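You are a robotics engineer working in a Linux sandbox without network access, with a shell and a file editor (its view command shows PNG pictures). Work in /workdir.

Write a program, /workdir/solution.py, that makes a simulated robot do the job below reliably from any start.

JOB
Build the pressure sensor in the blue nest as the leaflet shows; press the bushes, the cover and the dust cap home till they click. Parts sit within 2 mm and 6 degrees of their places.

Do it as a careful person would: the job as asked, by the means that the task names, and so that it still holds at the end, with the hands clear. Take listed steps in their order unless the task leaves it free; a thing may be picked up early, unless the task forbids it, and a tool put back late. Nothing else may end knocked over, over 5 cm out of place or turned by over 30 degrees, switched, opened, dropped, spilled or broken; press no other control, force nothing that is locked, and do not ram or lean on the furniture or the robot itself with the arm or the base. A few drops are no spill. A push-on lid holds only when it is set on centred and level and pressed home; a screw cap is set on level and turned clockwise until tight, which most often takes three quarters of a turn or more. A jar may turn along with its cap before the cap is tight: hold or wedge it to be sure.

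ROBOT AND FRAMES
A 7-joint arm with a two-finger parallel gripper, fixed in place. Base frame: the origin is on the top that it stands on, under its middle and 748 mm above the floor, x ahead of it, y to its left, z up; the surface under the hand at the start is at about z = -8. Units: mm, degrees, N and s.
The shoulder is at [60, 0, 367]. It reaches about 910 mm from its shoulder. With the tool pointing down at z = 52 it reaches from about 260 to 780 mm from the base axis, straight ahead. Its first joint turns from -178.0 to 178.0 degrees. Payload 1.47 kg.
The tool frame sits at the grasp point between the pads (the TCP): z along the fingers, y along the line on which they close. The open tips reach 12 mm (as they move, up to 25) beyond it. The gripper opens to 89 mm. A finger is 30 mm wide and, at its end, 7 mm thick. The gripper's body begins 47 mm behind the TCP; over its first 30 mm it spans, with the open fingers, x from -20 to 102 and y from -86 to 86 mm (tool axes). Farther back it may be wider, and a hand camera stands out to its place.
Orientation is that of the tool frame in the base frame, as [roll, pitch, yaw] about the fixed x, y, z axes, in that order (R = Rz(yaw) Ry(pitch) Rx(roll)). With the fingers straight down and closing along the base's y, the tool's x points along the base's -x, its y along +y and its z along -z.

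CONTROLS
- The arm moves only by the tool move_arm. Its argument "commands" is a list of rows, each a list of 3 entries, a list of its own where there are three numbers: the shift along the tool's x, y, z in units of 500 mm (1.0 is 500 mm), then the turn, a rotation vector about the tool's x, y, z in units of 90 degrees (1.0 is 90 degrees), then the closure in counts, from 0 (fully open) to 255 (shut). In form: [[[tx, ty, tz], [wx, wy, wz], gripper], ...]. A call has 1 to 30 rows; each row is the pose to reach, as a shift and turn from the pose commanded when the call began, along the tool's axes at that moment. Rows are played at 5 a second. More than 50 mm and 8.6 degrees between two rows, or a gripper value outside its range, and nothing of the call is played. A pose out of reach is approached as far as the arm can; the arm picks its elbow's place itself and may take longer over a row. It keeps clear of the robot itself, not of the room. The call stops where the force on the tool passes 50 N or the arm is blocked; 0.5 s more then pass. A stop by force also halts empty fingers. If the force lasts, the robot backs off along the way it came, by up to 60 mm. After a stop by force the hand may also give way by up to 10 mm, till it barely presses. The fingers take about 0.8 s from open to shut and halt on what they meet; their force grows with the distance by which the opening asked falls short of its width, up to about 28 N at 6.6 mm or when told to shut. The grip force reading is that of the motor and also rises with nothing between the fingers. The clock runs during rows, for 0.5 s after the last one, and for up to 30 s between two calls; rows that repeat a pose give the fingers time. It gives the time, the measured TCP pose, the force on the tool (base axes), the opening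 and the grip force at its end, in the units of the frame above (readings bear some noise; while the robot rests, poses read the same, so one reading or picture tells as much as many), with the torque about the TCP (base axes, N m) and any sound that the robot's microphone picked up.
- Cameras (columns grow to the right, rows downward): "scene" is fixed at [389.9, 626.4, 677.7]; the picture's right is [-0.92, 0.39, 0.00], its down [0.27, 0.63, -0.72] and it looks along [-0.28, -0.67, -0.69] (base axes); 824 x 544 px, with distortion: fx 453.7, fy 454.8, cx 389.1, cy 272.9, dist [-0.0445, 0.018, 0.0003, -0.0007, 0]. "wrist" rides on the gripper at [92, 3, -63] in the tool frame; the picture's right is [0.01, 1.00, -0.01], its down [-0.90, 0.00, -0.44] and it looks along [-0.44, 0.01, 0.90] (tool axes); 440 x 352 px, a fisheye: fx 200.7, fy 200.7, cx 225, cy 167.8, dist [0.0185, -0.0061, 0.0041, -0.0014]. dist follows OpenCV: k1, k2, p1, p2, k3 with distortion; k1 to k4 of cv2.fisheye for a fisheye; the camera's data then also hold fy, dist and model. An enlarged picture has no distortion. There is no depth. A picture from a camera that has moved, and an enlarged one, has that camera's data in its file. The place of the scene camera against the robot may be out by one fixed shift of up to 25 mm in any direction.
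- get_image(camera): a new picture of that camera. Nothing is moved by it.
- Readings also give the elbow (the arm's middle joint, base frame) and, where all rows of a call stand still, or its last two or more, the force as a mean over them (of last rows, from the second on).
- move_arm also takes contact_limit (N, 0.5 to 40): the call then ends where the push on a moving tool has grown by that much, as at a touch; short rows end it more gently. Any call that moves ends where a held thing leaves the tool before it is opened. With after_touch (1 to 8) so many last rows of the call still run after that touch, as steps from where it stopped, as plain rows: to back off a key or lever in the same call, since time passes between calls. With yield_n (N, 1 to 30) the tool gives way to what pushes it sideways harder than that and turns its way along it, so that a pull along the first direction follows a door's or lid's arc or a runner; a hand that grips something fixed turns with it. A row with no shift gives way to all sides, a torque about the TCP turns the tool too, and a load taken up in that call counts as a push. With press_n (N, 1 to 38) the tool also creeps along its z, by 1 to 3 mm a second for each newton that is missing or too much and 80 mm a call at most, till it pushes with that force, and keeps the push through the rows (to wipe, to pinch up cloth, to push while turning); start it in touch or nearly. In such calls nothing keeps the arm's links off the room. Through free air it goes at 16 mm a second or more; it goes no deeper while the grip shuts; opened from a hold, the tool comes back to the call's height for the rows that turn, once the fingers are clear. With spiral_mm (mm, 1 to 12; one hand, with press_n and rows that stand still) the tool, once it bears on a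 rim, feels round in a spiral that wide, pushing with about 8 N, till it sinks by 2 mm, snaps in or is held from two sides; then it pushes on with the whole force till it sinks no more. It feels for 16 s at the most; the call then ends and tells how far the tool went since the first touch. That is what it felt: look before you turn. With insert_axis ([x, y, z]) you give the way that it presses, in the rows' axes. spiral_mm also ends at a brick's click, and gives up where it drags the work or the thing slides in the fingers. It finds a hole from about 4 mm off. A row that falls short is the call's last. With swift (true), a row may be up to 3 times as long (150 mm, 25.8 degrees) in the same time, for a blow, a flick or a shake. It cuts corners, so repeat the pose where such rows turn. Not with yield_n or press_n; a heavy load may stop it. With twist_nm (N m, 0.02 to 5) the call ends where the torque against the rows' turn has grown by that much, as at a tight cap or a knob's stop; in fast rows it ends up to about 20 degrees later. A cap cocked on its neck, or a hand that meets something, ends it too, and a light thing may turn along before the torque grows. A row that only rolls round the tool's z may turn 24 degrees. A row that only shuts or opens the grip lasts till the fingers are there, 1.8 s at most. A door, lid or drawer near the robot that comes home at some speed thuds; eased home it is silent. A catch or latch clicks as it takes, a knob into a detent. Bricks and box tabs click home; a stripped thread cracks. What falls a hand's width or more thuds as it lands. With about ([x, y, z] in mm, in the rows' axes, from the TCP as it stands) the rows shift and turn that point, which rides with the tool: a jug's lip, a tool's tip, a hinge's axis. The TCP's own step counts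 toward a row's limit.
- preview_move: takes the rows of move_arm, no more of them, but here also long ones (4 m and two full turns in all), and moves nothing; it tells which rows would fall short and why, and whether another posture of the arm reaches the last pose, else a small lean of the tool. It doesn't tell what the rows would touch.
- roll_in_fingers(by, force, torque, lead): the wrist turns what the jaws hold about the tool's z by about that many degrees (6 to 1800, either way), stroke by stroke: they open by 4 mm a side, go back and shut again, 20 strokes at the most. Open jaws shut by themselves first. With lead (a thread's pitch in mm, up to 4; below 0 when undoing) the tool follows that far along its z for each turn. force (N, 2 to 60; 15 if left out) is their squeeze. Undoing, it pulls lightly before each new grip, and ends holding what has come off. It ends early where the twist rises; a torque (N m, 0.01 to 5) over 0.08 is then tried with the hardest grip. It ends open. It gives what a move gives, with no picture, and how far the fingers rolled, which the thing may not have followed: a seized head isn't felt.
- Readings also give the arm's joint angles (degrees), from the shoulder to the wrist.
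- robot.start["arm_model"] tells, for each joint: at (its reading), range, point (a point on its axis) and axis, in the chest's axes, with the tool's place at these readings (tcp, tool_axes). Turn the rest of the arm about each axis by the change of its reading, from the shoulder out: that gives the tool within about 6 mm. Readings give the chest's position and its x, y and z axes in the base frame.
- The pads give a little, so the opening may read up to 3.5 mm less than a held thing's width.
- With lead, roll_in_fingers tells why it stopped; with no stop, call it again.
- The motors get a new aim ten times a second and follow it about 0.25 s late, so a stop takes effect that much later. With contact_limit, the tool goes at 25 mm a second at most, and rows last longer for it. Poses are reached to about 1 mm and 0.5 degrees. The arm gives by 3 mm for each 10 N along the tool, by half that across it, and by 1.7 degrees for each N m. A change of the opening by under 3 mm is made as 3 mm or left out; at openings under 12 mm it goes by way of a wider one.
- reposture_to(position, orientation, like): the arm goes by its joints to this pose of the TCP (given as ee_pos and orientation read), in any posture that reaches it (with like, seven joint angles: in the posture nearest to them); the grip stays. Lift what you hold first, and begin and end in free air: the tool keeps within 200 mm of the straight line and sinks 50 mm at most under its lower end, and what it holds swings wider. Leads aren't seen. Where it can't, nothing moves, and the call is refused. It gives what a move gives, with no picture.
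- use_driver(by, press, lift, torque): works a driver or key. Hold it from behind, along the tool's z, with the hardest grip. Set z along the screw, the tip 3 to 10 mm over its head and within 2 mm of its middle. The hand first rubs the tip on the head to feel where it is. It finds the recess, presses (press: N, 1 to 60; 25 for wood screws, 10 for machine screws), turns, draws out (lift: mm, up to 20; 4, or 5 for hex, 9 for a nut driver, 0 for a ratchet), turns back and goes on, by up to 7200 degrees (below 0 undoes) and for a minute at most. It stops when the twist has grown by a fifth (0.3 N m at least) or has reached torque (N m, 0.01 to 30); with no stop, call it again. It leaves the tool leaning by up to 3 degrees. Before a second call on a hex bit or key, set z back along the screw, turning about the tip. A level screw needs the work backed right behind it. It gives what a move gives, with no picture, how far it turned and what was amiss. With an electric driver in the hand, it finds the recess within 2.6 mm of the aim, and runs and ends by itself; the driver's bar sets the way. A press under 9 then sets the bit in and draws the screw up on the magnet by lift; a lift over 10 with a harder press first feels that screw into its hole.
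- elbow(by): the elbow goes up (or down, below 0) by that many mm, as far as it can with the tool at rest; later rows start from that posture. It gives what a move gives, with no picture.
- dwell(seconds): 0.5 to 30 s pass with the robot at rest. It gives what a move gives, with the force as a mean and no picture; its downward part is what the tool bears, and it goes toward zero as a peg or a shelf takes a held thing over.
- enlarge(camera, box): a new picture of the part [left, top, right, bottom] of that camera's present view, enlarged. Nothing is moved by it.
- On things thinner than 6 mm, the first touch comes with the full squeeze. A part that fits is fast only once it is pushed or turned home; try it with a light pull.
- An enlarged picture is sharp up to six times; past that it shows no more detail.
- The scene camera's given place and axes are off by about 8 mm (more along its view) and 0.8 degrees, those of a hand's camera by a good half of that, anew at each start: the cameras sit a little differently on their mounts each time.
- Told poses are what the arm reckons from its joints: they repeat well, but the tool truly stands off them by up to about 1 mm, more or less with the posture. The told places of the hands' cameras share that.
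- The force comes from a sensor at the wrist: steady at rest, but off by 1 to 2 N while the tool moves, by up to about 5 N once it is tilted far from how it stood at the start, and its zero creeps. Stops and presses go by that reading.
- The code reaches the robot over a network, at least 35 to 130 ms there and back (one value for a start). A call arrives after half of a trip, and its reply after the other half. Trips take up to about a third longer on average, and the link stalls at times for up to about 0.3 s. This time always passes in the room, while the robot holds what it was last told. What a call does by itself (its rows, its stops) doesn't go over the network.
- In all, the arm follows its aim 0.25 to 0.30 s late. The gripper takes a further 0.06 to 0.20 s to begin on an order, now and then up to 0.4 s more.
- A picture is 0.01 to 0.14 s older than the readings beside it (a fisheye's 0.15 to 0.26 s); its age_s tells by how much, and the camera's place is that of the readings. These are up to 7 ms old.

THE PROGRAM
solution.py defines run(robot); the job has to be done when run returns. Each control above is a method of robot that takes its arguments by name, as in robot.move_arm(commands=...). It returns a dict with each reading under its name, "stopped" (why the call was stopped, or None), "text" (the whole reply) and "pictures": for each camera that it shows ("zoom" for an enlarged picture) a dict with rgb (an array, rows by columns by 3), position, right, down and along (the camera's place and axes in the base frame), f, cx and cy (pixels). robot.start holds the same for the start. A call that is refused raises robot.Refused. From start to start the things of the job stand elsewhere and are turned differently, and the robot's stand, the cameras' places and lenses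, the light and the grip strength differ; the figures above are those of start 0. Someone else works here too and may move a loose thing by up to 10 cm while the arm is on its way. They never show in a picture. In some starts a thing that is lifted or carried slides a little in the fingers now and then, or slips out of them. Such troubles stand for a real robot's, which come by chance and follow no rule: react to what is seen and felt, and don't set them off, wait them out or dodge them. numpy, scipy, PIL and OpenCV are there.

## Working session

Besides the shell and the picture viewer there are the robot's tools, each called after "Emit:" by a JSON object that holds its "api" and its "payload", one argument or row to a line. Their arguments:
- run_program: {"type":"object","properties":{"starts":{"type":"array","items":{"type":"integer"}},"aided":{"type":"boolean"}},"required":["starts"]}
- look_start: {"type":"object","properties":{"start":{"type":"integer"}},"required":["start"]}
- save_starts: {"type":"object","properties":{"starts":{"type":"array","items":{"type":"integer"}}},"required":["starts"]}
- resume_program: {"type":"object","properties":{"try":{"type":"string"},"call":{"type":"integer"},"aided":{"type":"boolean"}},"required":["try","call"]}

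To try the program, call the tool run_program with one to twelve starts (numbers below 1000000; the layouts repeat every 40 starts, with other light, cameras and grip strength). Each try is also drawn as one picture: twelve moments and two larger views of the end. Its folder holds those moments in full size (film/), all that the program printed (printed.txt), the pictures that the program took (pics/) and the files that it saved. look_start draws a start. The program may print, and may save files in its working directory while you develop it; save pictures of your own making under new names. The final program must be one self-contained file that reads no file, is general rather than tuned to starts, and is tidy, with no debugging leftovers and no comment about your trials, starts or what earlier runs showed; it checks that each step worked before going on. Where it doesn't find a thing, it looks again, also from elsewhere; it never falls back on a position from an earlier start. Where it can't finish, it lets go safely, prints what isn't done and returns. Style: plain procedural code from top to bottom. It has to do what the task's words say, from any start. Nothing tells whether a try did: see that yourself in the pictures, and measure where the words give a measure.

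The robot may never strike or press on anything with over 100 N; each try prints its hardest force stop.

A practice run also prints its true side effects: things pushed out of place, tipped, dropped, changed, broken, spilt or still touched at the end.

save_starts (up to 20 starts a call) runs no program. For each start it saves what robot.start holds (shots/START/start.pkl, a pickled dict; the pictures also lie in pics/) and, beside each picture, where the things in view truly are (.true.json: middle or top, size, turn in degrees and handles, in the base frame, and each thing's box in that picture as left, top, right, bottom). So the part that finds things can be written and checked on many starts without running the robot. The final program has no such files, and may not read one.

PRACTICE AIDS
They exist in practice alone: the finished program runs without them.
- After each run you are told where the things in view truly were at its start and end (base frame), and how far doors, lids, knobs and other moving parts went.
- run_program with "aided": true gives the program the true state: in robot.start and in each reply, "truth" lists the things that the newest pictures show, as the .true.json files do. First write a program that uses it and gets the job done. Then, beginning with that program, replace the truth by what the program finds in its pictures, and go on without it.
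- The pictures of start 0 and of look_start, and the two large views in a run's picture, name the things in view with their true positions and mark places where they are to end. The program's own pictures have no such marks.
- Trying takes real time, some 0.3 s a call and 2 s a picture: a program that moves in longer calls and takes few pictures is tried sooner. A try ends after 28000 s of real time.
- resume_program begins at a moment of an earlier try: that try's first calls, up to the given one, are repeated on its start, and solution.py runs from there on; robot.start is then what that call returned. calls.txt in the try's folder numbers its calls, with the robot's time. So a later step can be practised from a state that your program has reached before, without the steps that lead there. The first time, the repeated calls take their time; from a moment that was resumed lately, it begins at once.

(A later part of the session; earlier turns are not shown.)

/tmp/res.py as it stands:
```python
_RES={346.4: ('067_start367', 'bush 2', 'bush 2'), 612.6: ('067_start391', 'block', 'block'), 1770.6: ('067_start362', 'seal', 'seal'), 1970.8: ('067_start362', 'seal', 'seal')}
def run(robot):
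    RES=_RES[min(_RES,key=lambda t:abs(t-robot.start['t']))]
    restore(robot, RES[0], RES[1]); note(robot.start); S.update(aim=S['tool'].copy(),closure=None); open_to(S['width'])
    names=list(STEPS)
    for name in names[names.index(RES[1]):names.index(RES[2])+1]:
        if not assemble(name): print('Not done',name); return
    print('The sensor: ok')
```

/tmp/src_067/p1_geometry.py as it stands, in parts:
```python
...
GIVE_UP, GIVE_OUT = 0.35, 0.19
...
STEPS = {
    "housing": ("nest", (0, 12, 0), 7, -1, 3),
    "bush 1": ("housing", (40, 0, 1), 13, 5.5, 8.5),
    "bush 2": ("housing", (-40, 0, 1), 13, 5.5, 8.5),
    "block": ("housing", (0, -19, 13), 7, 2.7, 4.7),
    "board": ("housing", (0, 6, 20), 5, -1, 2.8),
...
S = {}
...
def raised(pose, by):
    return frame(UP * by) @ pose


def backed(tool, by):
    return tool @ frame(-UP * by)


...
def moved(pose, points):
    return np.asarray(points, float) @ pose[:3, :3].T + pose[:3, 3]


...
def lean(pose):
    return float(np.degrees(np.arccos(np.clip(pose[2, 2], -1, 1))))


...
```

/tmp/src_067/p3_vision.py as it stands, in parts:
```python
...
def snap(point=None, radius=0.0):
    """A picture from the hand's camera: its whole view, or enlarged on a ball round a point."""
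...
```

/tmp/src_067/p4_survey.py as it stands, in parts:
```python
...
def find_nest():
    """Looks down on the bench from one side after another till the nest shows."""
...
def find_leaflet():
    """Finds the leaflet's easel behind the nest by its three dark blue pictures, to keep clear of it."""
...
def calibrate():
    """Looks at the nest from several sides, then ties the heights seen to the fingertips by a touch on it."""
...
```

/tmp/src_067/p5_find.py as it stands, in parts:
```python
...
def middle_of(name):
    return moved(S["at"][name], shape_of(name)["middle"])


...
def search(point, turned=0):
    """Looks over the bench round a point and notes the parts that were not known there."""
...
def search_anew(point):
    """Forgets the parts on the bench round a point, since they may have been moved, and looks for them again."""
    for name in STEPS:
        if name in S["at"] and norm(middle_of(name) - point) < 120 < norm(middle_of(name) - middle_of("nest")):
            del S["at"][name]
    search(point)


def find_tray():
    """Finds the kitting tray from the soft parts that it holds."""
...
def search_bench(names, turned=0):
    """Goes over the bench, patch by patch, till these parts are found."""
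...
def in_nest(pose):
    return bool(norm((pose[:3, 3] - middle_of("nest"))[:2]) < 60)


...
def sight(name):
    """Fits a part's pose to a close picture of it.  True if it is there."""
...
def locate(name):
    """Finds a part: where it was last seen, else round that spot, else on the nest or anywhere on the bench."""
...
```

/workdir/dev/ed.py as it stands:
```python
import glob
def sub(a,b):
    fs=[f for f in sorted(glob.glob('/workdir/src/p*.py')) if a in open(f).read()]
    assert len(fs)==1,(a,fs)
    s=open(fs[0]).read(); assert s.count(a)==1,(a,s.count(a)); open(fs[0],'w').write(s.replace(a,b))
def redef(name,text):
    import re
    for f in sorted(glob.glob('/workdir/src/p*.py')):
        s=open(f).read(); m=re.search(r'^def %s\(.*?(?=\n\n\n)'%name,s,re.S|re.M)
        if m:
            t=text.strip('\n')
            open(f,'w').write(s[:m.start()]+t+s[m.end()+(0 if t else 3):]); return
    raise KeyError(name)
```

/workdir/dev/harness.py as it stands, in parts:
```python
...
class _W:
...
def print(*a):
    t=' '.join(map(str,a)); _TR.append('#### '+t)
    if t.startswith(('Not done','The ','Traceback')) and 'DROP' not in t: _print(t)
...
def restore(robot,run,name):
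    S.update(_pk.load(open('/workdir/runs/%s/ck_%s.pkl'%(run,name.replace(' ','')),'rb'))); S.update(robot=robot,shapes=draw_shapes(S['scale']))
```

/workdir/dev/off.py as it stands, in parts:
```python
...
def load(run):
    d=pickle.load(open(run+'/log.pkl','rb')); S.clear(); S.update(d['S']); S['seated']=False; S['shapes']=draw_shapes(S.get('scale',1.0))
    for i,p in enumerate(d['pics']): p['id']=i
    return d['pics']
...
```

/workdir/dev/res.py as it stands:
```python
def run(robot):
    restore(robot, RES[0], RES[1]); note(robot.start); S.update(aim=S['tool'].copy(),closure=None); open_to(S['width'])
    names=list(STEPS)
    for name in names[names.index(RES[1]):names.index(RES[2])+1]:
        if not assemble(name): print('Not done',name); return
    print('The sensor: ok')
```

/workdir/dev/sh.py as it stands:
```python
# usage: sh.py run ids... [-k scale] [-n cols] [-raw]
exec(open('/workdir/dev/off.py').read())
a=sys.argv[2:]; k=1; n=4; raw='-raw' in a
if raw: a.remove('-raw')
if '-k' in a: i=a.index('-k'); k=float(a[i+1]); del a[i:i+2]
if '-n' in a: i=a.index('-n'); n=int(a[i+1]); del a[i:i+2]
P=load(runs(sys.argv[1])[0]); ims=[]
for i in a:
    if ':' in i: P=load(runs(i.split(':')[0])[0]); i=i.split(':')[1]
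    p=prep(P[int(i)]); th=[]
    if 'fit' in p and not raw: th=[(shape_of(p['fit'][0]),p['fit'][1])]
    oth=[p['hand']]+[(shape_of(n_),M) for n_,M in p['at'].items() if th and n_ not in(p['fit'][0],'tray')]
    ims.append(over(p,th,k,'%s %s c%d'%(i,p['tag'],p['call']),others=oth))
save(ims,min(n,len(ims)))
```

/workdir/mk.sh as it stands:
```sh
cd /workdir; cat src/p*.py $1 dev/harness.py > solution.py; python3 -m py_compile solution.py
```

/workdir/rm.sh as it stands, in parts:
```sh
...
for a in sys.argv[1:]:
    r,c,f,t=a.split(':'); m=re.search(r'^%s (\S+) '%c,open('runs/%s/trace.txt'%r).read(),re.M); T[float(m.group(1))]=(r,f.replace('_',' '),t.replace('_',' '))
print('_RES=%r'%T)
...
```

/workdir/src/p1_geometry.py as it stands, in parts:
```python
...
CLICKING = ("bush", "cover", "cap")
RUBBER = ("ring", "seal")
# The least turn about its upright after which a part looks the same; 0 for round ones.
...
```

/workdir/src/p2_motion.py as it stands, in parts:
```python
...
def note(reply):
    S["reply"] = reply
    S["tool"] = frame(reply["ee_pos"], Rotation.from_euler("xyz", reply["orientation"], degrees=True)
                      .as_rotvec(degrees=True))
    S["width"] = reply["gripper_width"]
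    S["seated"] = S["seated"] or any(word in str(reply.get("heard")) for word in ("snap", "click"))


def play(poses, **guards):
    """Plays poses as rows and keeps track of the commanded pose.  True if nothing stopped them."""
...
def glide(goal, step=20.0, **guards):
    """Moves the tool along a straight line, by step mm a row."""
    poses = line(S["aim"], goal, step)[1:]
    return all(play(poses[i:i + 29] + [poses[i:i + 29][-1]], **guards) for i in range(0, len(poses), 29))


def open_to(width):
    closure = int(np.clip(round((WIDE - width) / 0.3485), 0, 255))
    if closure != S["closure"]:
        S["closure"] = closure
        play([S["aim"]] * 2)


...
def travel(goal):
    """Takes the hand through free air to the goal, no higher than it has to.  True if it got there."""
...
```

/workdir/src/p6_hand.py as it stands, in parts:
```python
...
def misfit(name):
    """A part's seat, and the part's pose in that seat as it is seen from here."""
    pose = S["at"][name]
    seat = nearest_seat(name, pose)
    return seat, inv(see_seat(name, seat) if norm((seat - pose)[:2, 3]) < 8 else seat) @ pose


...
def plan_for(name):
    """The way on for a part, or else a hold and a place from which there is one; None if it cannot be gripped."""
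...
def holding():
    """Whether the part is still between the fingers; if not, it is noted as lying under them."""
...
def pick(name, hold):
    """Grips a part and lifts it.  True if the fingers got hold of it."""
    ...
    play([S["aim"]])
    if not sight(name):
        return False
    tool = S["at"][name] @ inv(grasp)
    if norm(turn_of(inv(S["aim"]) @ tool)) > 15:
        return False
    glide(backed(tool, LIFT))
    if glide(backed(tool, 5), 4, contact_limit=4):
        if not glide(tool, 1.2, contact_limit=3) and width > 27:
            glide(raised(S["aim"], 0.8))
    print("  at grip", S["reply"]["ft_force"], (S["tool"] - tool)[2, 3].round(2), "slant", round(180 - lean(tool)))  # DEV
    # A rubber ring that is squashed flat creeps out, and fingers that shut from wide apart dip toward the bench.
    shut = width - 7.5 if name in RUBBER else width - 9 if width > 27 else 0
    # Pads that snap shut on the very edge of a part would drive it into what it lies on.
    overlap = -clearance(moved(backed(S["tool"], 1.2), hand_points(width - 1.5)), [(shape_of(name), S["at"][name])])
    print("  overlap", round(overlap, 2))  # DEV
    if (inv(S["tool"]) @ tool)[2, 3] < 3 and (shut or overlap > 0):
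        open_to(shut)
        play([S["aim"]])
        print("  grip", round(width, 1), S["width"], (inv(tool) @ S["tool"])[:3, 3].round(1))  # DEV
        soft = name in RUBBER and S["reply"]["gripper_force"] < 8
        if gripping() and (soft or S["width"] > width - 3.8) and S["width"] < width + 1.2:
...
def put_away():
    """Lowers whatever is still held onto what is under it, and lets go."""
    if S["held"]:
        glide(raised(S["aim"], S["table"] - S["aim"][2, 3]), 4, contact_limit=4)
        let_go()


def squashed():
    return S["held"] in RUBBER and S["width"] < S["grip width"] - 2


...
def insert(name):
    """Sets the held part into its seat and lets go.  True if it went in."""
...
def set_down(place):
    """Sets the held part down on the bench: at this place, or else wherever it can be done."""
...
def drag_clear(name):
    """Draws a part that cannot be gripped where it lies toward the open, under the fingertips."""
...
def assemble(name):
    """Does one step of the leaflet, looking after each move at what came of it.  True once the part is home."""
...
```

View /workdir/view/s2.png

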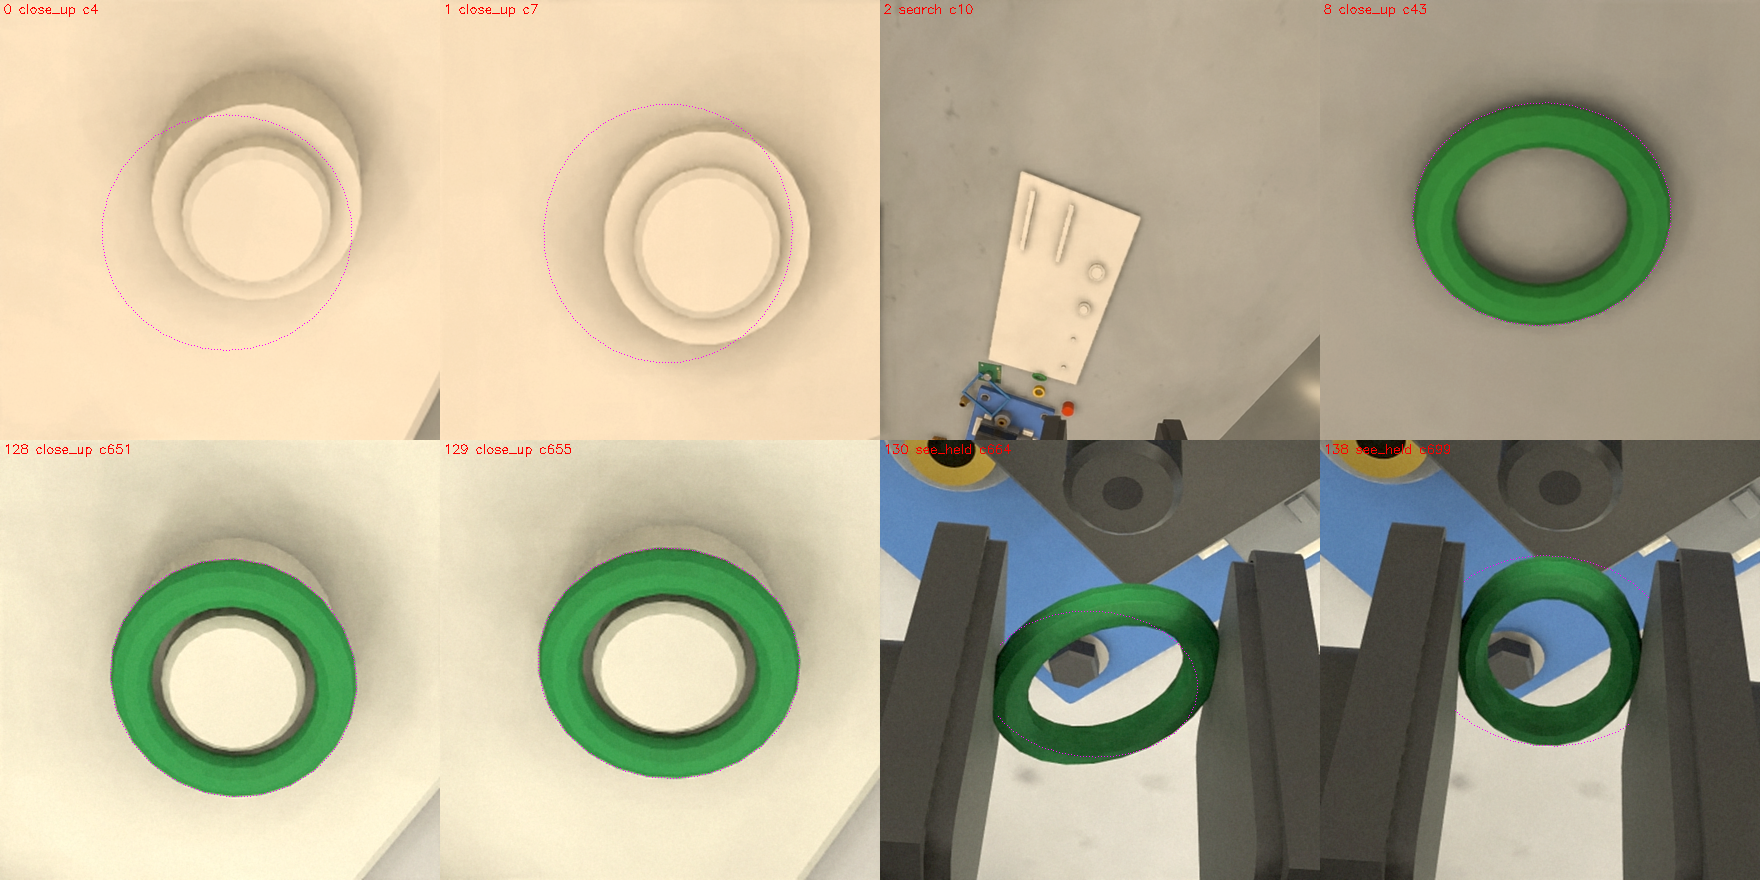

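```bash
cd /workdir; grep -n -B9 -A2 "LOST seal 17.[26] \[29[23]. 37" runs/070_start362/trace.txt | cut -c1-150 | head -56; grep -n -A30 "grip 24.8 16.0" runs/070_start362/trace.txt | cut -c1-150 | head -24
```

```text
236-179 2118.0 mov [292.7, 371.0, 18.4] [-179.9, 0.2, 60.3] F[0.7, 0.9, 0.3] w36.4 g0.0 j[56, 34, 1, 132, -3, 14, 0] {'contact_limit': 3} stopped in r
237-####   at grip [0.7, 0.9, 0.3] 0.58 slant 0
238-####   overlap 0.84
239-180 2119.4 mov [292.9, 371.3, 19.3] [180.0, 0.1, 60.3] F[1.6, 0.7, 2.6] w17.9 g1.5 j[56, 34, 1, 132, -3, 14, 0]   
240-181 2120.2 mov [292.9, 371.2, 19.3] [180.0, 0.1, 60.3] F[1.7, 1.2, 1.8] w17.9 g1.0 j[56, 34, 1, 132, -3, 14, 0]   
241-####   grip 24.8 17.9 [-0.   0.3 -1.5]
242-182 2121.7 mov [292.3, 371.1, 29.3] [-179.9, 0.2, 60.3] F[0.4, 1.0, 0.3] w17.2 g0.1 j[56, 32, 2, 133, -3, 15, 0]   
243-183 2123.4 mov [292.8, 371.2, 70.3] [-179.9, 0.2, 60.3] F[0.6, 0.6, 0.2] w17.2 g0.1 j[55, 25, 2, 135, -2, 21, -1]   
244-184 2124.8 mov [292.8, 371.3, 70.1] [-179.9, 0.2, 60.3] F[0.7, 0.5, 0.0] w17.2 g0.2 j[55, 25, 2, 135, -2, 21, -1]   
245:#### LOST seal 17.2 [293. 371.  45.]
246-185 2127.1 mov [292.9, 371.3, 99.7] [-179.9, 0.2, 60.3] F[0.5, 1.1, 0.2] w17.2 g0.0 j[55, 20, 3, 135, -2, 25, -1]   
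247-186 2128.7 mov [293.0, 371.4, 99.7] [-179.9, 0.2, 60.3] F[0.5, 1.1, 0.1] w59.5 g0.0 j[55, 20, 3, 135, -2, 25, -1]   
--
258-196 2145.1 mov [291.8, 370.9, 18.7] [-180.0, 0.0, 30.5] F[0.3, 0.6, 1.4] w35.6 g0.4 j[57, 34, 0, 133, -1, 13, 28] {'contact_limit': 3}  
259-####   at grip [0.3, 0.6, 1.4] 0.93 slant 0
260-####   overlap 0.88
261-197 2146.7 mov [292.1, 371.6, 19.1] [-180.0, 0.0, 30.5] F[0.3, 0.5, 3.8] w18.5 g1.1 j[58, 34, 0, 133, -1, 14, 28]   
262-198 2147.6 mov [292.3, 371.6, 19.1] [-180.0, 0.0, 30.4] F[0.3, 0.4, 3.9] w18.5 g1.2 j[58, 34, 0, 133, -1, 14, 28]   
263-####   grip 24.8 18.5 [ 0.1 -0.2 -1.3]
264-199 2149.0 mov [292.2, 371.1, 29.2] [-180.0, 0.0, 30.5] F[0.7, 1.2, 0.1] w17.6 g0.2 j[57, 32, 0, 133, -1, 15, 28]   
265-200 2150.6 mov [292.0, 371.7, 69.9] [-180.0, 0.0, 30.5] F[0.6, 1.0, 0.5] w17.6 g0.1 j[57, 25, 1, 135, -1, 20, 28]   
266-201 2152.1 mov [292.2, 371.8, 69.8] [-180.0, 0.0, 30.5] F[0.6, 0.9, 0.5] w17.6 g0.1 j[57, 25, 1, 135, -1, 20, 28]   
267:#### LOST seal 17.6 [292. 372.  45.]
268-202 2154.3 mov [292.1, 371.4, 99.7] [-180.0, 0.0, 30.5] F[0.6, 0.9, 0.2] w17.6 g0.0 j[57, 20, 1, 136, -1, 25, 28]   
269-203 2156.0 mov [292.1, 371.5, 99.6] [-180.0, 0.0, 30.5] F[0.7, 1.0, 0.2] w60.1 g0.1 j[57, 20, 1, 136, -1, 25, 28]   
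--
280-213 2172.4 mov [293.2, 371.8, 18.5] [-179.8, 0.1, 90.3] F[0.5, 1.0, 0.5] w36.0 g0.0 j[56, 34, 1, 132, -2, 14, -31] {'contact_limit': 3} stopped in
281-####   at grip [0.5, 1.0, 0.5] 0.72 slant 0
282-####   overlap 0.96
283-214 2173.9 mov [293.3, 372.0, 19.3] [-179.9, 0.0, 90.2] F[1.3, 1.1, 2.2] w17.9 g1.8 j[56, 34, 1, 132, -2, 14, -31]   
284-215 2174.7 mov [293.1, 371.9, 19.3] [-179.9, 0.0, 90.3] F[0.9, 1.0, 3.0] w17.9 g1.5 j[56, 34, 1, 132, -2, 14, -31]   
285-####   grip 24.8 17.9 [-0.1  0.3 -1.5]
286-216 2176.2 mov [293.4, 372.2, 29.1] [-179.8, 0.1, 90.3] F[0.5, 0.9, 0.3] w17.2 g0.0 j[56, 32, 1, 133, -2, 15, -31]   
287-217 2177.8 mov [293.1, 371.5, 69.8] [-179.8, 0.1, 90.3] F[0.4, 1.1, 0.3] w17.2 g0.0 j[56, 25, 2, 135, -2, 21, -31]   
288-218 2179.2 mov [293.1, 371.6, 69.6] [-179.8, 0.1, 90.3] F[0.4, 1.0, 0.3] w17.2 g0.0 j[56, 25, 2, 135, -2, 21, -31]   
289:#### LOST seal 17.2 [293. 372.  44.]
290-219 2181.3 mov [293.6, 371.8, 99.8] [-179.8, 0.1, 90.3] F[0.5, 1.1, 0.2] w17.2 g0.1 j[55, 20, 3, 135, -2, 25, -31]   
291-220 2182.7 mov [293.7, 371.9, 99.7] [-179.8, 0.1, 90.3] F[0.5, 1.2, 0.2] w59.5 g0.1 j[55, 20, 3, 135, -2, 25, -31]   
--
302-230 2199.7 mov [291.5, 370.8, 18.6] [179.7, 0.1, 0.3] F[0.6, 0.4, 0.7] w35.6 g0.1 j[58, 34, 0, 133, 0, 14, 58] {'contact_limit': 3} stopped in row
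303-####   at grip [0.6, 0.4, 0.7] 0.71 slant 0
304-####   overlap 0.88
305-231 2201.1 mov [291.2, 371.0, 19.3] [179.8, 0.1, 0.3] F[0.2, 0.8, 2.2] w17.9 g1.3 j[58, 34, 0, 133, 0, 14, 58]   
306-232 2201.9 mov [291.3, 371.0, 19.3] [179.8, 0.1, 0.3] F[0.4, 1.4, 2.3] w18.5 g1.4 j[58, 34, 0, 133, 0, 14, 58]   
307-####   grip 24.8 18.5 [-0.6 -0.1 -1.4]
308-233 2203.4 mov [291.3, 370.2, 29.4] [179.7, 0.1, 0.3] F[0.7, 0.8, 0.0] w17.6 g0.0 j[58, 32, 0, 133, 0, 15, 58]   
309-234 2205.0 mov [291.4, 370.6, 70.1] [179.8, 0.1, 0.3] F[0.6, 1.1, 0.1] w17.6 g0.1 j[58, 25, 0, 135, 0, 21, 58]   
310-235 2206.5 mov [291.4, 370.6, 69.9] [179.7, 0.1, 0.3] F[0.5, 1.1, 0.1] w17.6 g0.1 j[58, 25, 0, 135, 0, 21, 58]   
311:#### LOST seal 17.6 [292. 370.  45.]
312-236 2208.5 mov [291.7, 371.8, 99.8] [179.8, 0.1, 0.3] F[0.7, 0.8, 0.1] w17.6 g0.1 j[58, 20, 0, 135, 0, 25, 58]   
313-237 2209.9 mov [291.7, 371.8, 99.6] [179.8, 0.1, 0.3] F[0.7, 0.8, 0.1] w60.1 g0.1 j[58, 20, 0, 135, 0, 25, 58]   
--
346-264 2257.1 mov [291.8, 370.6, 18.5] [-180.0, 0.2, 150.4] F[0.7, 0.7, 0.6] w36.4 g0.0 j[56, 34, 1, 133, -4, 13, -90] {'contact_limit': 3} stopped i
347-####   at grip [0.7, 0.7, 0.6] 0.87 slant 0
348-####   overlap 0.75
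349-265 2258.6 mov [291.9, 370.5, 19.4] [-180.0, 0.1, 150.4] F[0.6, 0.5, 2.5] w17.9 g1.3 j[56, 34, 1, 133, -3, 13, -90]   
417:####   grip 24.8 16.0 [-0.3  0.3 -1.4]
418-318 2352.5 mov [292.1, 370.2, 29.6] [179.9, -0.1, -149.7] F[0.5, 0.9, 0.0] w16.0 g2.2 j[55, 32, 2, 133, -4, 15, -149]   
419-319 2354.2 mov [291.8, 370.6, 69.8] [179.9, -0.1, -149.7] F[0.2, 0.9, 0.0] w16.0 g2.4 j[54, 25, 4, 135, -4, 20, -150]   
420-320 2355.6 mov [291.8, 370.7, 69.6] [179.9, -0.1, -149.7] F[0.1, 0.9, -0.1] w16.0 g2.3 j[54, 25, 4, 135, -4, 20, -150]   
421-321 2359.7 rep [290.8, 264.5, 127.9] [179.8, -0.3, 43.3] F[0.3, 0.7, 0.4] w16.0 g2.8 j[50, 3, -2, 154, 0, 23, 6]   
422-322 2361.1 mov [290.7, 264.5, 127.8] [179.8, -0.3, 43.4] F[0.5, 0.6, 0.2] w16.0 g2.0 j[50, 3, -2, 154, 0, 23, 6]   
423-####   held 51 [-0.47 -0.09  0.14 -0.16  0.18 -1.18] 0.96
424-324 2362.8 mov [290.9, 264.6, 127.8] [-179.9, 0.1, 42.1] F[0.5, 0.6, 0.0] w16.0 g1.8 j[50, 3, -2, 154, 0, 24, 6]   
425-325 2364.7 mov [291.1, 264.4, 103.7] [-179.9, 0.1, 42.1] F[0.3, 0.8, 0.3] w16.0 g1.9 j[50, 8, -1, 153, 1, 19, 6] {'contact_limit': 4}  
426-326 2366.1 mov [291.1, 264.4, 103.8] [-179.9, 0.1, 42.1] F[0.3, 0.8, 0.4] w16.0 g1.9 j[50, 8, -1, 153, 1, 19, 6]   
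427-####   held 52 [ 0.01  0.1   0.04 -0.13 -0.07 -1.08] 0.97
428-####   seat 53 [-0.95 -0.17 -0.11] 0.18 0.78
429-329 2368.2 mov [290.1, 264.5, 102.6] [-179.9, 0.1, 41.1] F[0.4, 0.7, 0.3] w16.0 g2.6 j[50, 8, -1, 154, 1, 19, 7] {'contact_limit': 4}  
430-330 2369.2 mov [290.0, 264.3, 101.7] [-179.9, 0.1, 41.1] F[0.5, 0.9, 0.4] w16.0 g1.7 j[50, 8, -1, 154, 1, 18, 7] {'contact_limit': 3}  
431-####   down (0, 0) [ -0.15  -0.32 -25.76] [-0.1 -0.1  0.1] [0.5, 0.9, 0.4]
432-331 2370.7 mov [290.0, 264.3, 101.7] [-179.9, 0.1, 41.1] F[0.4, 0.9, 0.4] w16.0 g2.3 j[50, 8, -1, 154, 1, 18, 7]   
433-332 2372.1 mov [290.0, 264.3, 101.7] [-179.9, 0.1, 41.1] F[0.4, 0.9, 0.3] w16.0 g2.3 j[50, 8, -1, 154, 1, 18, 7]   
434-333 2373.6 mov [290.1, 264.4, 100.6] [-179.9, 0.1, 41.1] F[0.4, 0.6, 0.3] w30.8 g0.2 j[50, 8, -1, 154, 1, 18, 7]   
435-334 2375.0 mov [290.0, 264.3, 111.4] [-179.9, 0.1, 41.1] F[0.1, 0.9, 0.0] w30.8 g0.0 j[50, 6, -1, 154, 1, 20, 7]   
436-335 2376.4 mov [290.1, 263.9, 153.2] [-179.9, 0.1, 41.1] F[0.3, 0.6, 0.1] w30.8 g0.1 j[50, -2, -1, 153, 0, 29, 8]   
437-336 2377.7 rep [290.6, 253.0, 173.5] [179.9, 15.0, 48.9] F[-0.2, 0.7, 0.2] w30.8 g0.0 j[49, 2, -2, 140, 0, 52, -1]   
438-337 2378.6 mov [290.3, 252.7, 173.6] [179.9, 15.0, 48.8] F[0.3, 0.6, 0.1] w30.8 g0.0 j[49, 2, -1, 141, 0, 52, -1]   
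439-####   see [54] 1.0 lean 11.4 err [-0.7 -0.4 -1.3] tilt 11
440-####   seat 55 [-0.82 -0.4   0.25] 0.24 0.79
```

```bash
cd /workdir && cat > dev/exp1.py <<'P'
def to_table(name):
    for _ in range(8):
        put_away()
        if not locate(name): return False
        M=S['at'][name]
        if lean(M)<3 and abs(M[2,3]-S['table'])<1.5:
            pl=plan_for(name)
            if pl and pl[1] is None: return pl[0]
        pl=plan_for(name); pt=middle_of(name)
        if not pl: drag_clear(name); search_anew(pt); continue
        if pick(name,pl[0]) and holding(): set_down(pl[1])
    return False
def mean_force(n=3):
    f=[]
    for _ in range(n): play([S['aim']]); f.append(S['reply']['gripper_force'])
    return round(float(np.mean(f)),1)
def run(robot):
    RES=_RES[min(_RES,key=lambda t:abs(t-robot.start['t']))]
    restore(robot, RES[0], RES[1]); note(robot.start); S.update(aim=S['tool'].copy(),closure=None); open_to(S['width'])
    name='seal'; S['tried']=[]
    hold=to_table(name)
    _,grasp,width,opening=hold
    open_to(opening); travel(backed(S['at'][name]@inv(grasp),30))
    for rep in range(2):
      for mode in 'abc':
        for sq in (4,5.5,7.5,9,10.5):
            open_to(opening if mode=='a' else width+5); play([S['aim']])
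            if not sight(name):
                hold=to_table(name); _,grasp,width,opening=hold
                open_to(opening if mode=='a' else width+5); travel(backed(S['at'][name]@inv(grasp),30)); play([S['aim']]); sight(name)
            tool=S['at'][name]@inv(grasp)
            glide(backed(tool,5),4,contact_limit=4)
            glide(raised(tool,0 if mode!='c' else -1),1.2,contact_limit=3)
            if mode=='c': play([S['aim']]*4,press_n=6)
            open_to(width-sq); play([S['aim']])
            a=(S['width'],S['reply']['gripper_force'],S['reply']['ft_force'][2],(S['tool']-tool)[2,3].round(1))
            glide(raised(S['aim'],8),4)
            b=(mean_force(),S['width'])
            print('The pick',mode,sq,a,b,'OK' if b[0]>0.35 else 'lost')
            glide(raised(tool,2.5),2); open_to(width+5); glide(raised(tool,30),8)
P
cat > rx.sh <<'P'
# rx.sh FILE RUN:call:from:to ...
cd /workdir; f=$1; shift; python3 - "$@" > /tmp/res.py <<'Q'
import sys,re
T={}
for a in sys.argv[1:]:
    r,c,f,t=a.split(':'); m=re.search(r'^%s (\S+) '%c,open('runs/%s/trace.txt'%r).read(),re.M); T[float(m.group(1))]=(r,f.replace('_',' '),t.replace('_',' '))
print('_RES=%r'%T)
Q
cat $f >> /tmp/res.py; sh mk.sh /tmp/res.py
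P
sh rx.sh dev/exp1.py 067_start362:820:seal:seal && echo ok
```

```text
ok
```

Emit:
{"api": "resume_program", "payload": {
  "try": "runs/067_start362",
  "call": 820,
  "aided": true
}}

```text
start 362: the program ran to its end; ended at 2386 s after 450 calls; force stops 1, the hardest at 50 N; side effects: none; picture: runs/072_start362/film.png
truly, at the start (base frame, mm): open housing middle [253.0, 123.0, 7.0], turned 142.0 degrees; contact block middle [376.0, 357.0, 3.0], turned -164.0 degrees; circuit board middle [755.0, 319.0, 1.0], turned 167.0 degrees; gel ring middle [565.0, 207.0, 14.0], turned 2.0 degrees; cover gasket middle [644.0, 280.0, 11.0], turned -161.0 degrees; stem seal middle [616.0, 209.0, 11.0], turned 8.0 degrees; stem cover middle [162.0, 357.0, 18.0], turned 10.0 degrees; flanged bush middle [349.0, 76.0, 3.0], turned -177.0 degrees; flanged bush middle [634.0, 102.0, 3.0], turned 147.0 degrees; dust cap middle [386.0, 165.0, 2.0], turned 31.0 degrees; kitting board middle [561.0, 251.0, 3.0], turned 2.0 degrees; leaflet middle [385.0, 574.0, 127.0], turned 0.0 degrees
truly, at the end (base frame, mm): open housing middle [291.0, 251.0, 19.0], turned -1.0 degrees; contact block middle [209.0, 365.0, -1.0], turned 97.0 degrees; circuit board middle [402.0, 307.0, 1.0], turned 10.0 degrees; gel ring middle [401.0, 222.0, -2.0], turned 45.0 degrees; cover gasket middle [365.0, 301.0, 6.0], turned 157.0 degrees; stem seal middle [430.0, 96.0, -4.0], turned -34.0 degrees; stem cover middle [291.0, 264.0, 51.0], turned -1.0 degrees; flanged bush middle [332.0, 263.0, 16.0], turned 155.0 degrees; flanged bush middle [332.0, 335.0, 3.0], turned -140.0 degrees; dust cap middle [386.0, 165.0, 2.0], turned 31.0 degrees; kitting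 board middle [564.0, 247.0, 3.0], turned 4.0 degrees
The pick a 4 (21.2, 1.0, 2.6, np.float64(1.3)) (0.0, 20.8) lost
The pick a 5.5 (19.6, 1.8, 2.8, np.float64(1.4)) (1.1, 19.2) OK
The pick a 7.5 (17.9, 1.6, 2.8, np.float64(1.3)) (1.5, 17.9) OK
The pick a 9 (14.8, 3.9, 3.7, np.float64(1.5)) (3.6, 14.8) OK
The pick a 10.5 (14.4, 4.7, 0.4, np.float64(1.9)) (4.6, 14.4) OK
The pick b 4 (20.8, 0.6, 0.9, np.float64(1.6)) (0.1, 20.4) lost
The pick b 5.5 (17.9, 1.2, 0.8, np.float64(1.4)) (1.5, 17.9) OK
The pick b 7.5 (16.4, 2.4, 0.4, np.float64(1.6)) (2.2, 16.4) OK
The pick b 9 (16.0, 1.8, 2.8, np.float64(2.0)) (2.2, 16.0) OK
The pick b 10.5 (15.2, 2.6, 3.0, np.float64(2.2)) (2.8, 15.2) OK
The pick c 4 (20.8, 1.4, 6.4, np.float64(1.1)) (0.1, 20.0) lost
The pick c 5.5 (20.0, 2.1, 6.6, np.float64(1.4)) (0.6, 19.6) OK
The pick c 7.5 (18.5, 1.8, 5.7, np.float64(1.2)) (1.5, 17.9) OK
The pick c 9 (16.4, 2.3, 5.7, np.float64(1.4)) (2.1, 16.4) OK
The pick c 10.5 (15.2, 2.9, 6.1, np.float64(1.4)) (3.3, 15.2) OK
The pick a 4 (21.2, 0.4, 3.4, np.float64(1.4)) (0.1, 21.2) lost
The pick a 5.5 (19.6, 1.3, 2.6, np.float64(1.4)) (0.1, 19.2) lost
The pick a 7.5 (17.9, 0.9, 2.8, np.float64(1.4)) (1.4, 17.9) OK
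The pick a 9 (16.8, 1.8, 2.7, np.float64(1.6)) (2.2, 16.8) OK
The pick a 10.5 (14.0, 4.4, 2.3, np.float64(1.5)) (5.0, 14.4) OK
The pick b 4 (21.6, 1.4, 1.3, np.float64(1.5)) (0.0, 20.8) lost
The pick b 5.5 (19.6, 1.3, 1.6, np.float64(1.6)) (0.1, 19.2) lost
The pick b 7.5 (17.6, 1.1, 2.0, np.float64(1.5)) (0.0, 17.2) lost
The pick b 9 (16.4, 1.7, 2.5, np.float64(1.6)) (1.8, 16.4) OK
The pick b 10.5 (15.2, 2.6, 2.5, np.float64(1.8)) (2.3, 15.2) OK
The pick c 4 (20.8, 1.3, 6.4, np.float64(1.6)) (0.0, 20.0) lost
The pick c 5.5 (19.2, 0.9, 5.1, np.float64(1.1)) (0.1, 18.9) lost
The pick c 7.5 (17.6, 1.4, 5.3, np.float64(1.4)) (0.1, 17.2) lost
The pick c 9 (16.0, 1.6, 5.8, np.float64(1.5)) (2.1, 16.0) OK
The pick c 10.5 (15.2, 2.6, 6.6, np.float64(1.6)) (2.8, 15.2) OK
real 710 cpu 59
```

```bash
cd /workdir && grep -B3 "passed its limit" runs/072_start362/trace.txt | cut -c1-190 | head; python3 - <<'P'
exec(open('dev/ed.py').read())
sub('''        if not glide(tool, 1.2, contact_limit=3) and width > 27:
            glide(raised(S["aim"], 0.8))
''','''        unloaded = S["reply"]["ft_force"][2]
        touching = not glide(tool, 1.2, contact_limit=3) or S["reply"]["ft_force"][2] > unloaded + 1.2
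        if touching and (width > 27 or name == "seal"):
            glide(raised(S["aim"], 0.8 + GIVE_UP * max(S["reply"]["ft_force"][2] - unloaded, 0)))
''')
sub('''    # A rubber ring that is squashed flat creeps out, and fingers that shut from wide apart dip toward the bench.
    shut = width - 7.5 if name in RUBBER else width - 9 if width > 27 else 0
''','''    # A rubber ring that is squashed flat creeps out, and fingers that shut from wide apart dip toward the bench.
    shut = width - RUBBER.get(name, 9) if name in RUBBER or width > 27 else 0
''')
sub('''RUBBER = ("ring", "seal")''','''# How far the fingers shut past the width of a rubber part.
RUBBER = {"ring": 7.5, "seal": 9.7}''')
P
cat > dev/exp2.py <<'P'
_V=[0]
_lg=let_go
def let_go():
    if squashed() and in_nest(S['tool']@S['grasp']):
        w=S['grip width']; v=_V[0]
        if v==1:
            glide(raised(S['aim'],-1.5),1)
            for g in (-6,-2.7,0.6): open_to(w+g)
        if v==2:
            for g in (-6,-2.7,0.6): open_to(w+g); glide(raised(S['aim'],-1),1)
        if v==3:
            glide(raised(S['aim'],-3),1)
            for g in (-6,-2.7,0.6): open_to(w+g)
        print('  rel',S['width'],S['reply']['gripper_force'],S['reply']['ft_force'])
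        snap(moved(S['tool']@S['grasp'],(0,0,2)),24)
    _lg()
def build():
    find_nest(); find_leaflet(); calibrate(); search_bench(STEPS); find_tray()
    for n in ('housing','cover'):
        assemble(n); S['done'].append(n)
    name='seal'; k=0; S['seated']=False
    for _ in range(34):
        put_away(); S['tried']=S['tried'][-1:]
        if not locate(name): return 'lost'
        M=S['at'][name]; pl=plan_for(name); pt=middle_of(name)
        if not pl: drag_clear(name); search_anew(pt); continue
        flat=lean(M)<3 and abs(M[2,3]-S['table'])<1.5
        if not pick(name,pl[0]) or not holding(): print('The pick failed',flat); continue
        if not flat or pl[1] is not None: set_down(pl[1]); continue
        _V[0]=k%4
        if not insert(name): print('The insert failed'); set_down(None); continue
        k+=1
        locate(name); off=misfit(name)[1]
        t=[t for t in _W.truth if t['name']=='stem seal']
        print('The variant',_V[0],np.round((norm(off[:2,3]),off[2,3],lean(off)),1),t and t[0].get('tilt'))
        if k==12: break
P
sh mk.sh dev/exp2.py
```

```text
####   see [12] 1.0 lean 0.0 err [-0.1 -0.2  0.1] tilt 180
100 1930.4 mov [438.9, 97.8, 22.7] [180.0, -0.1, 10.5] F[0.4, 1.0, 0.7] w35.6 g0.0 j[15, 29, 0, 142, 1, 8, 3] {'contact_limit': 4}  
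101 1932.2 mov [438.9, 97.9, 18.6] [180.0, -0.1, 10.5] F[0.5, 0.9, 0.6] w35.6 g0.0 j[15, 30, 0, 142, 1, 8, 3] {'contact_limit': 3} stopped in row 6: the force on the tool changed by as much 
102 1933.6 mov [439.2, 97.9, 19.4] [180.0, -0.1, 10.6] F[0.7, 1.0, 0.3] w14.4 g4.5 j[15, 30, 0, 142, 1, 8, 3]  stopped in row 2: the force on the tool passed its limit at 50 N (the readings 
####    ! 102 [439.2, 97.9, 19.4] stopped in row 2: the force on the tool passed its limit at 50 N (the readings are from after the stop); the commanded pose is now the measured one None
```

Emit:
{"api": "run_program", "payload": {
  "starts": [362,372],
  "aided": true
}}

```text
start 362: the program ran to its end; ended at 1716 s after 977 calls; force stops 1, the hardest at 55 N; side effects: none; picture: runs/073_start362/film.png
truly, at the start (base frame, mm): open housing middle [253.0, 123.0, 7.0], turned 142.0 degrees; contact block middle [376.0, 357.0, 3.0], turned -164.0 degrees; circuit board middle [755.0, 319.0, 1.0], turned 167.0 degrees; gel ring middle [565.0, 207.0, 14.0], turned 2.0 degrees; cover gasket middle [644.0, 280.0, 11.0], turned -161.0 degrees; stem seal middle [616.0, 209.0, 11.0], turned 8.0 degrees; stem cover middle [162.0, 357.0, 18.0], turned 10.0 degrees; flanged bush middle [349.0, 76.0, 3.0], turned -177.0 degrees; flanged bush middle [634.0, 102.0, 3.0], turned 147.0 degrees; dust cap middle [386.0, 165.0, 2.0], turned 31.0 degrees; kitting board middle [561.0, 251.0, 3.0], turned 2.0 degrees; leaflet middle [385.0, 574.0, 127.0], turned 0.0 degrees
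truly, at the end (base frame, mm): open housing middle [290.0, 250.0, 19.0], turned -1.0 degrees; contact block middle [376.0, 357.0, 3.0], turned -164.0 degrees; circuit board middle [755.0, 319.0, 1.0], turned 167.0 degrees; gel ring middle [565.0, 207.0, 14.0], turned 2.0 degrees; cover gasket middle [644.0, 280.0, 11.0], turned -161.0 degrees; stem seal middle [292.0, 263.0, 75.0], turned 178.0 degrees; stem cover middle [291.0, 263.0, 51.0], turned -1.0 degrees; flanged bush middle [349.0, 76.0, 3.0], turned -177.0 degrees; flanged bush middle [634.0, 102.0, 3.0], turned 147.0 degrees; dust cap middle [386.0, 165.0, 2.0], turned 31.0 degrees; leaflet middle [385.0, 574.0, 127.0], turned 0.0 degrees; kitting board middle [561.0, 251.0, 3.0], turned 2.0 degrees
The variant 0 [ 7.1 16.7 43.7] 72
The pick failed False
The pick failed False
The variant 1 [ 0.3 22.   6.5] 6
The variant 2 [ 1.  20.2 30.9] 31
The variant 3 [24.2 -4.6  0. ] 180
The variant 0 [ 0.6 21.3 16.9] 162
The variant 1 [ 0.8 21.3 20.6] 159
The pick failed True
The variant 2 [ 0.6 20.  24.1] 156
The variant 3 [ 1.  19.8 30.4] 149
The variant 0 [ 0.5 22.2  5.7] 174
The variant 1 [ 0.9 19.4 32.3] 147
The variant 2 [ 1.  20.4 25.8] 154
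The variant 3 [ 0.4 22.   9.2] 171
The sensor is built.
real 2278 cpu 602

start 372: the program ran to its end; ended at 1819 s after 1136 calls; force stops 0; side effects: ws ring on the floor; picture: runs/073_start372/film.png
truly, at the start (base frame, mm): open housing middle [237.0, 386.0, 5.0], turned -156.0 degrees; contact block middle [406.0, 31.0, 2.0], turned 53.0 degrees; circuit board middle [477.0, 416.0, 0.0], turned -22.0 degrees; gel ring middle [597.0, 260.0, 11.0], turned -2.0 degrees; cover gasket middle [673.0, 330.0, 10.0], turned -18.0 degrees; stem seal middle [646.0, 258.0, 10.0], turned -164.0 degrees; stem cover middle [0.0, 388.0, 15.0], turned -168.0 degrees; flanged bush middle [172.0, 177.0, 1.0], turned 90.0 degrees; flanged bush middle [331.0, 104.0, 1.0], turned -169.0 degrees; dust cap middle [769.0, 315.0, 1.0], turned 88.0 degrees; kitting board middle [597.0, 301.0, 2.0], turned -2.0 degrees; leaflet middle [320.0, 583.0, 125.0], turned 7.0 degrees
truly, at the end (base frame, mm): 
The variant 0 [ 0.9 21.3  4.2] 5
The variant 1 [ 1.9 17.9 49.7] 49
The variant 2 [ 0.8 18.9 30.5] 31
The variant 3 [ 0.5 21.4  0.7] 0
The variant 0 [ 0.8 21.4  3.8] 3
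The pick failed True
The variant 1 [ 0.8 18.6 35.5] 144
The variant 2 [ 0.9 19.9 12. ] 167
The pick failed True
The variant 3 [10.2 11.  91.4] 91
The pick failed False
Not done: lost. Still to be fitted: bush 1, bush 2, block, board, ring, gasket, seal, cap.
real 2465 cpu 641
```

```bash
cd /workdir && python3 - <<'P'
import pickle
for r in ('073_start362','073_start372'):
    P=pickle.load(open('runs/%s/log.pkl'%r,'rb'))['pics']
    print(r,[i for i,p in enumerate(P) if p['tag']=='let_go'])
P
grep -B3 "passed its limit" runs/073_start362/trace.txt | cut -c1-190 | head -5; grep "####" runs/073_start372/trace.txt | grep "down (\|rel \|variant\|held" | cut -c1-110 | tail -52
```

```text
073_start362 [51, 69, 83, 96, 113, 127, 142, 156, 170, 184, 198, 212]
073_start372 [57, 70, 83, 95, 107, 121, 132, 146]
593 1058.8 mov [293.5, 372.0, 21.5] [180.0, 0.0, 53.8] F[-1.9, -1.9, 16.2] w15.2 g0.9 j[57, 34, 1, 132, -1, 14, 5]   
594 1059.7 mov [293.4, 371.4, 21.2] [180.0, 0.1, 53.7] F[-0.2, -0.3, 6.3] w15.2 g0.1 j[57, 34, 0, 132, -1, 14, 5]   
####   grip 24.7 15.2 [ 0.   0.5 -3.7]
595 1060.8 mov [293.2, 370.6, 21.9] [180.0, 0.3, 53.7] F[0.2, 0.6, 0.2] w36.4 g0.1 j[57, 33, 1, 133, -1, 14, 5]  stopped in row 1: the force on the tool passed its limit at 55 N (the reading
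####    ! 595 [293.2, 370.6, 21.9] stopped in row 1: the force on the tool passed its limit at 55 N (the readings are from after the stop); the commanded pose is now the measured one None
####   down (0, 0) [ 0.12 -0.44 -1.21] [-0.3  0.2 -0.2] [0.4, 0.0, 0.7]
####   held 48 [-0.22 -0.68  0.1  -0.43 -0.03 -0.01] 0.89
####   held 54 [ 0.83 -0.6  -0.06  0.02  0.06 -0.25] 0.76
####   held 55 [ 0.17 -0.25 -0.15  0.01  0.15 -0.37] 0.82
####   down (0, 0) [ -0.58  -0.27 -23.95] [0.  0.1 0.1] [0.1, -0.6, 0.1]
####   rel 14.8 3.0 [0.1, -0.4, 0.0]
#### The variant 0 [ 0.9 21.3  4.2] 5
####   held 62 [-0.38 -0.78 -0.47 -0.02 -3.29 -0.64] 0.78
####   held 67 [ 0.07 -0.66  0.18  0.27  0.38  2.  ] 0.9
####   held 68 [-0.17 -0.19  0.08  0.26 -0.35  1.68] 0.88
####   down (0, 0) [ -0.12   0.48 -23.56] [-0.1  0.   0. ] [0.2, -0.6, -0.1]
####   rel 24.7 0.1 [0.4, -0.2, 0.0]
#### The variant 1 [ 1.9 17.9 49.7] 49
####   held 76 [-0.41 -0.84 -0.1  -0.01 -0.43  0.03] 0.89
####   held 80 [ 0.65 -0.66 -0.1   0.06  0.27  0.53] 0.95
####   held 81 [ 0.2  -0.22 -0.16  0.1  -0.07  0.41] 0.93
####   down (0, 0) [  0.19   0.23 -24.34] [ 0.1 -0.1  0. ] [0.4, -0.1, -0.2]
####   rel 24.4 0.1 [0.4, -0.2, -0.2]
#### The variant 2 [ 0.8 18.9 30.5] 31
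####   held 88 [ 0.05 -0.76  0.05  0.09 -0.96  0.13] 0.92
####   held 92 [ 0.58 -0.59 -0.11  0.21  0.29  1.74] 0.92
####   held 93 [ 0.09 -0.26 -0.08  0.12  0.19  1.2 ] 0.83
####   down (0, 0) [ -0.45  -0.02 -23.72] [0.2 0.1 0.1] [-0.1, -0.4, 0.0]
####   rel 23.9 0.1 [0.2, 0.0, 0.1]
#### The variant 3 [ 0.5 21.4  0.7] 0
####   held 100 [-1.09 -0.79 -0.23 -0.61 -0.1   0.06] 0.84
####   held 104 [ 0.48 -0.65 -0.09  0.04  0.25  0.33] 0.94
####   held 105 [ 0.16 -0.23 -0.09  0.06  0.03  0.37] 0.89
####   down (0, 0) [ -0.15  -0.3  -23.62] [-0.  -0.2 -0.1] [0.2, -0.3, -0.1]
####   rel 14.8 2.9 [0.2, -0.4, 0.0]
#### The variant 0 [ 0.8 21.4  3.8] 3
####   held 112 [-1.3  -0.77 -0.24  0.17 -0.97  1.02] 0.81
####    ! 540 [301.3, 386.8, 68.9] stopped in row 5: the held thing left the tool; the commanded pose is now t
####   held 118 [ 0.26 -0.7   0.17  0.01  0.43  0.04] 0.93
####   held 119 [-0.08 -0.26  0.1  -0.07 -0.32 -0.02] 0.88
####   down (0, 0) [ -0.35  -0.05 -23.99] [-0.2 -0.2  0. ] [0.1, -0.1, -0.2]
####   rel 23.9 0.1 [0.3, -0.2, -0.2]
#### The variant 1 [ 0.8 18.6 35.5] 144
####   held 126 [-0.   -0.71  0.1  -0.04 -0.38 -0.03] 0.86
####    ! 601 [298.4, 386.5, 25.6] stopped in row 7: the held thing left the tool; the commanded pose is now t
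####   held 129 [ 0.48 -0.67 -0.09  0.17  0.27  0.87] 0.91
####   held 130 [ 0.13 -0.15 -0.17  0.13 -0.16  0.68] 0.88
####   down (0, 0) [ -0.32   0.61 -24.  ] [-0.2  0.1 -0. ] [0.2, -0.5, 0.1]
####   rel 24.7 0.0 [0.4, -0.5, 0.0]
#### The variant 2 [ 0.9 19.9 12. ] 167
####   held 137 [ 0.61 -0.8  -0.02  0.03 -0.07 -0.  ] 0.94
####   held 143 [ 0.06 -0.64 -0.19  0.08  0.32  0.47] 0.93
####   held 144 [ 0.09 -0.21 -0.21  0.09 -0.14  0.46] 0.88
####   down (0, 0) [ -0.     0.51 -23.87] [-0.   0.1  0.1] [0.2, -0.6, -0.5]
####   rel 24.7 0.1 [0.3, -0.3, -0.5]
#### The variant 3 [10.2 11.  91.4] 91
####    ! 819 [300.3, 280.4, 76.7] stopped in row 2: the held thing left the tool; the commanded pose is now t
```

```bash
cd /workdir && python3 dev/sh.py 073_start362 51 69 83 96 127 142 156 184 073_start372:70 83 95 146 -n 4 -raw -k 0.8
```

```text
(no output)
```

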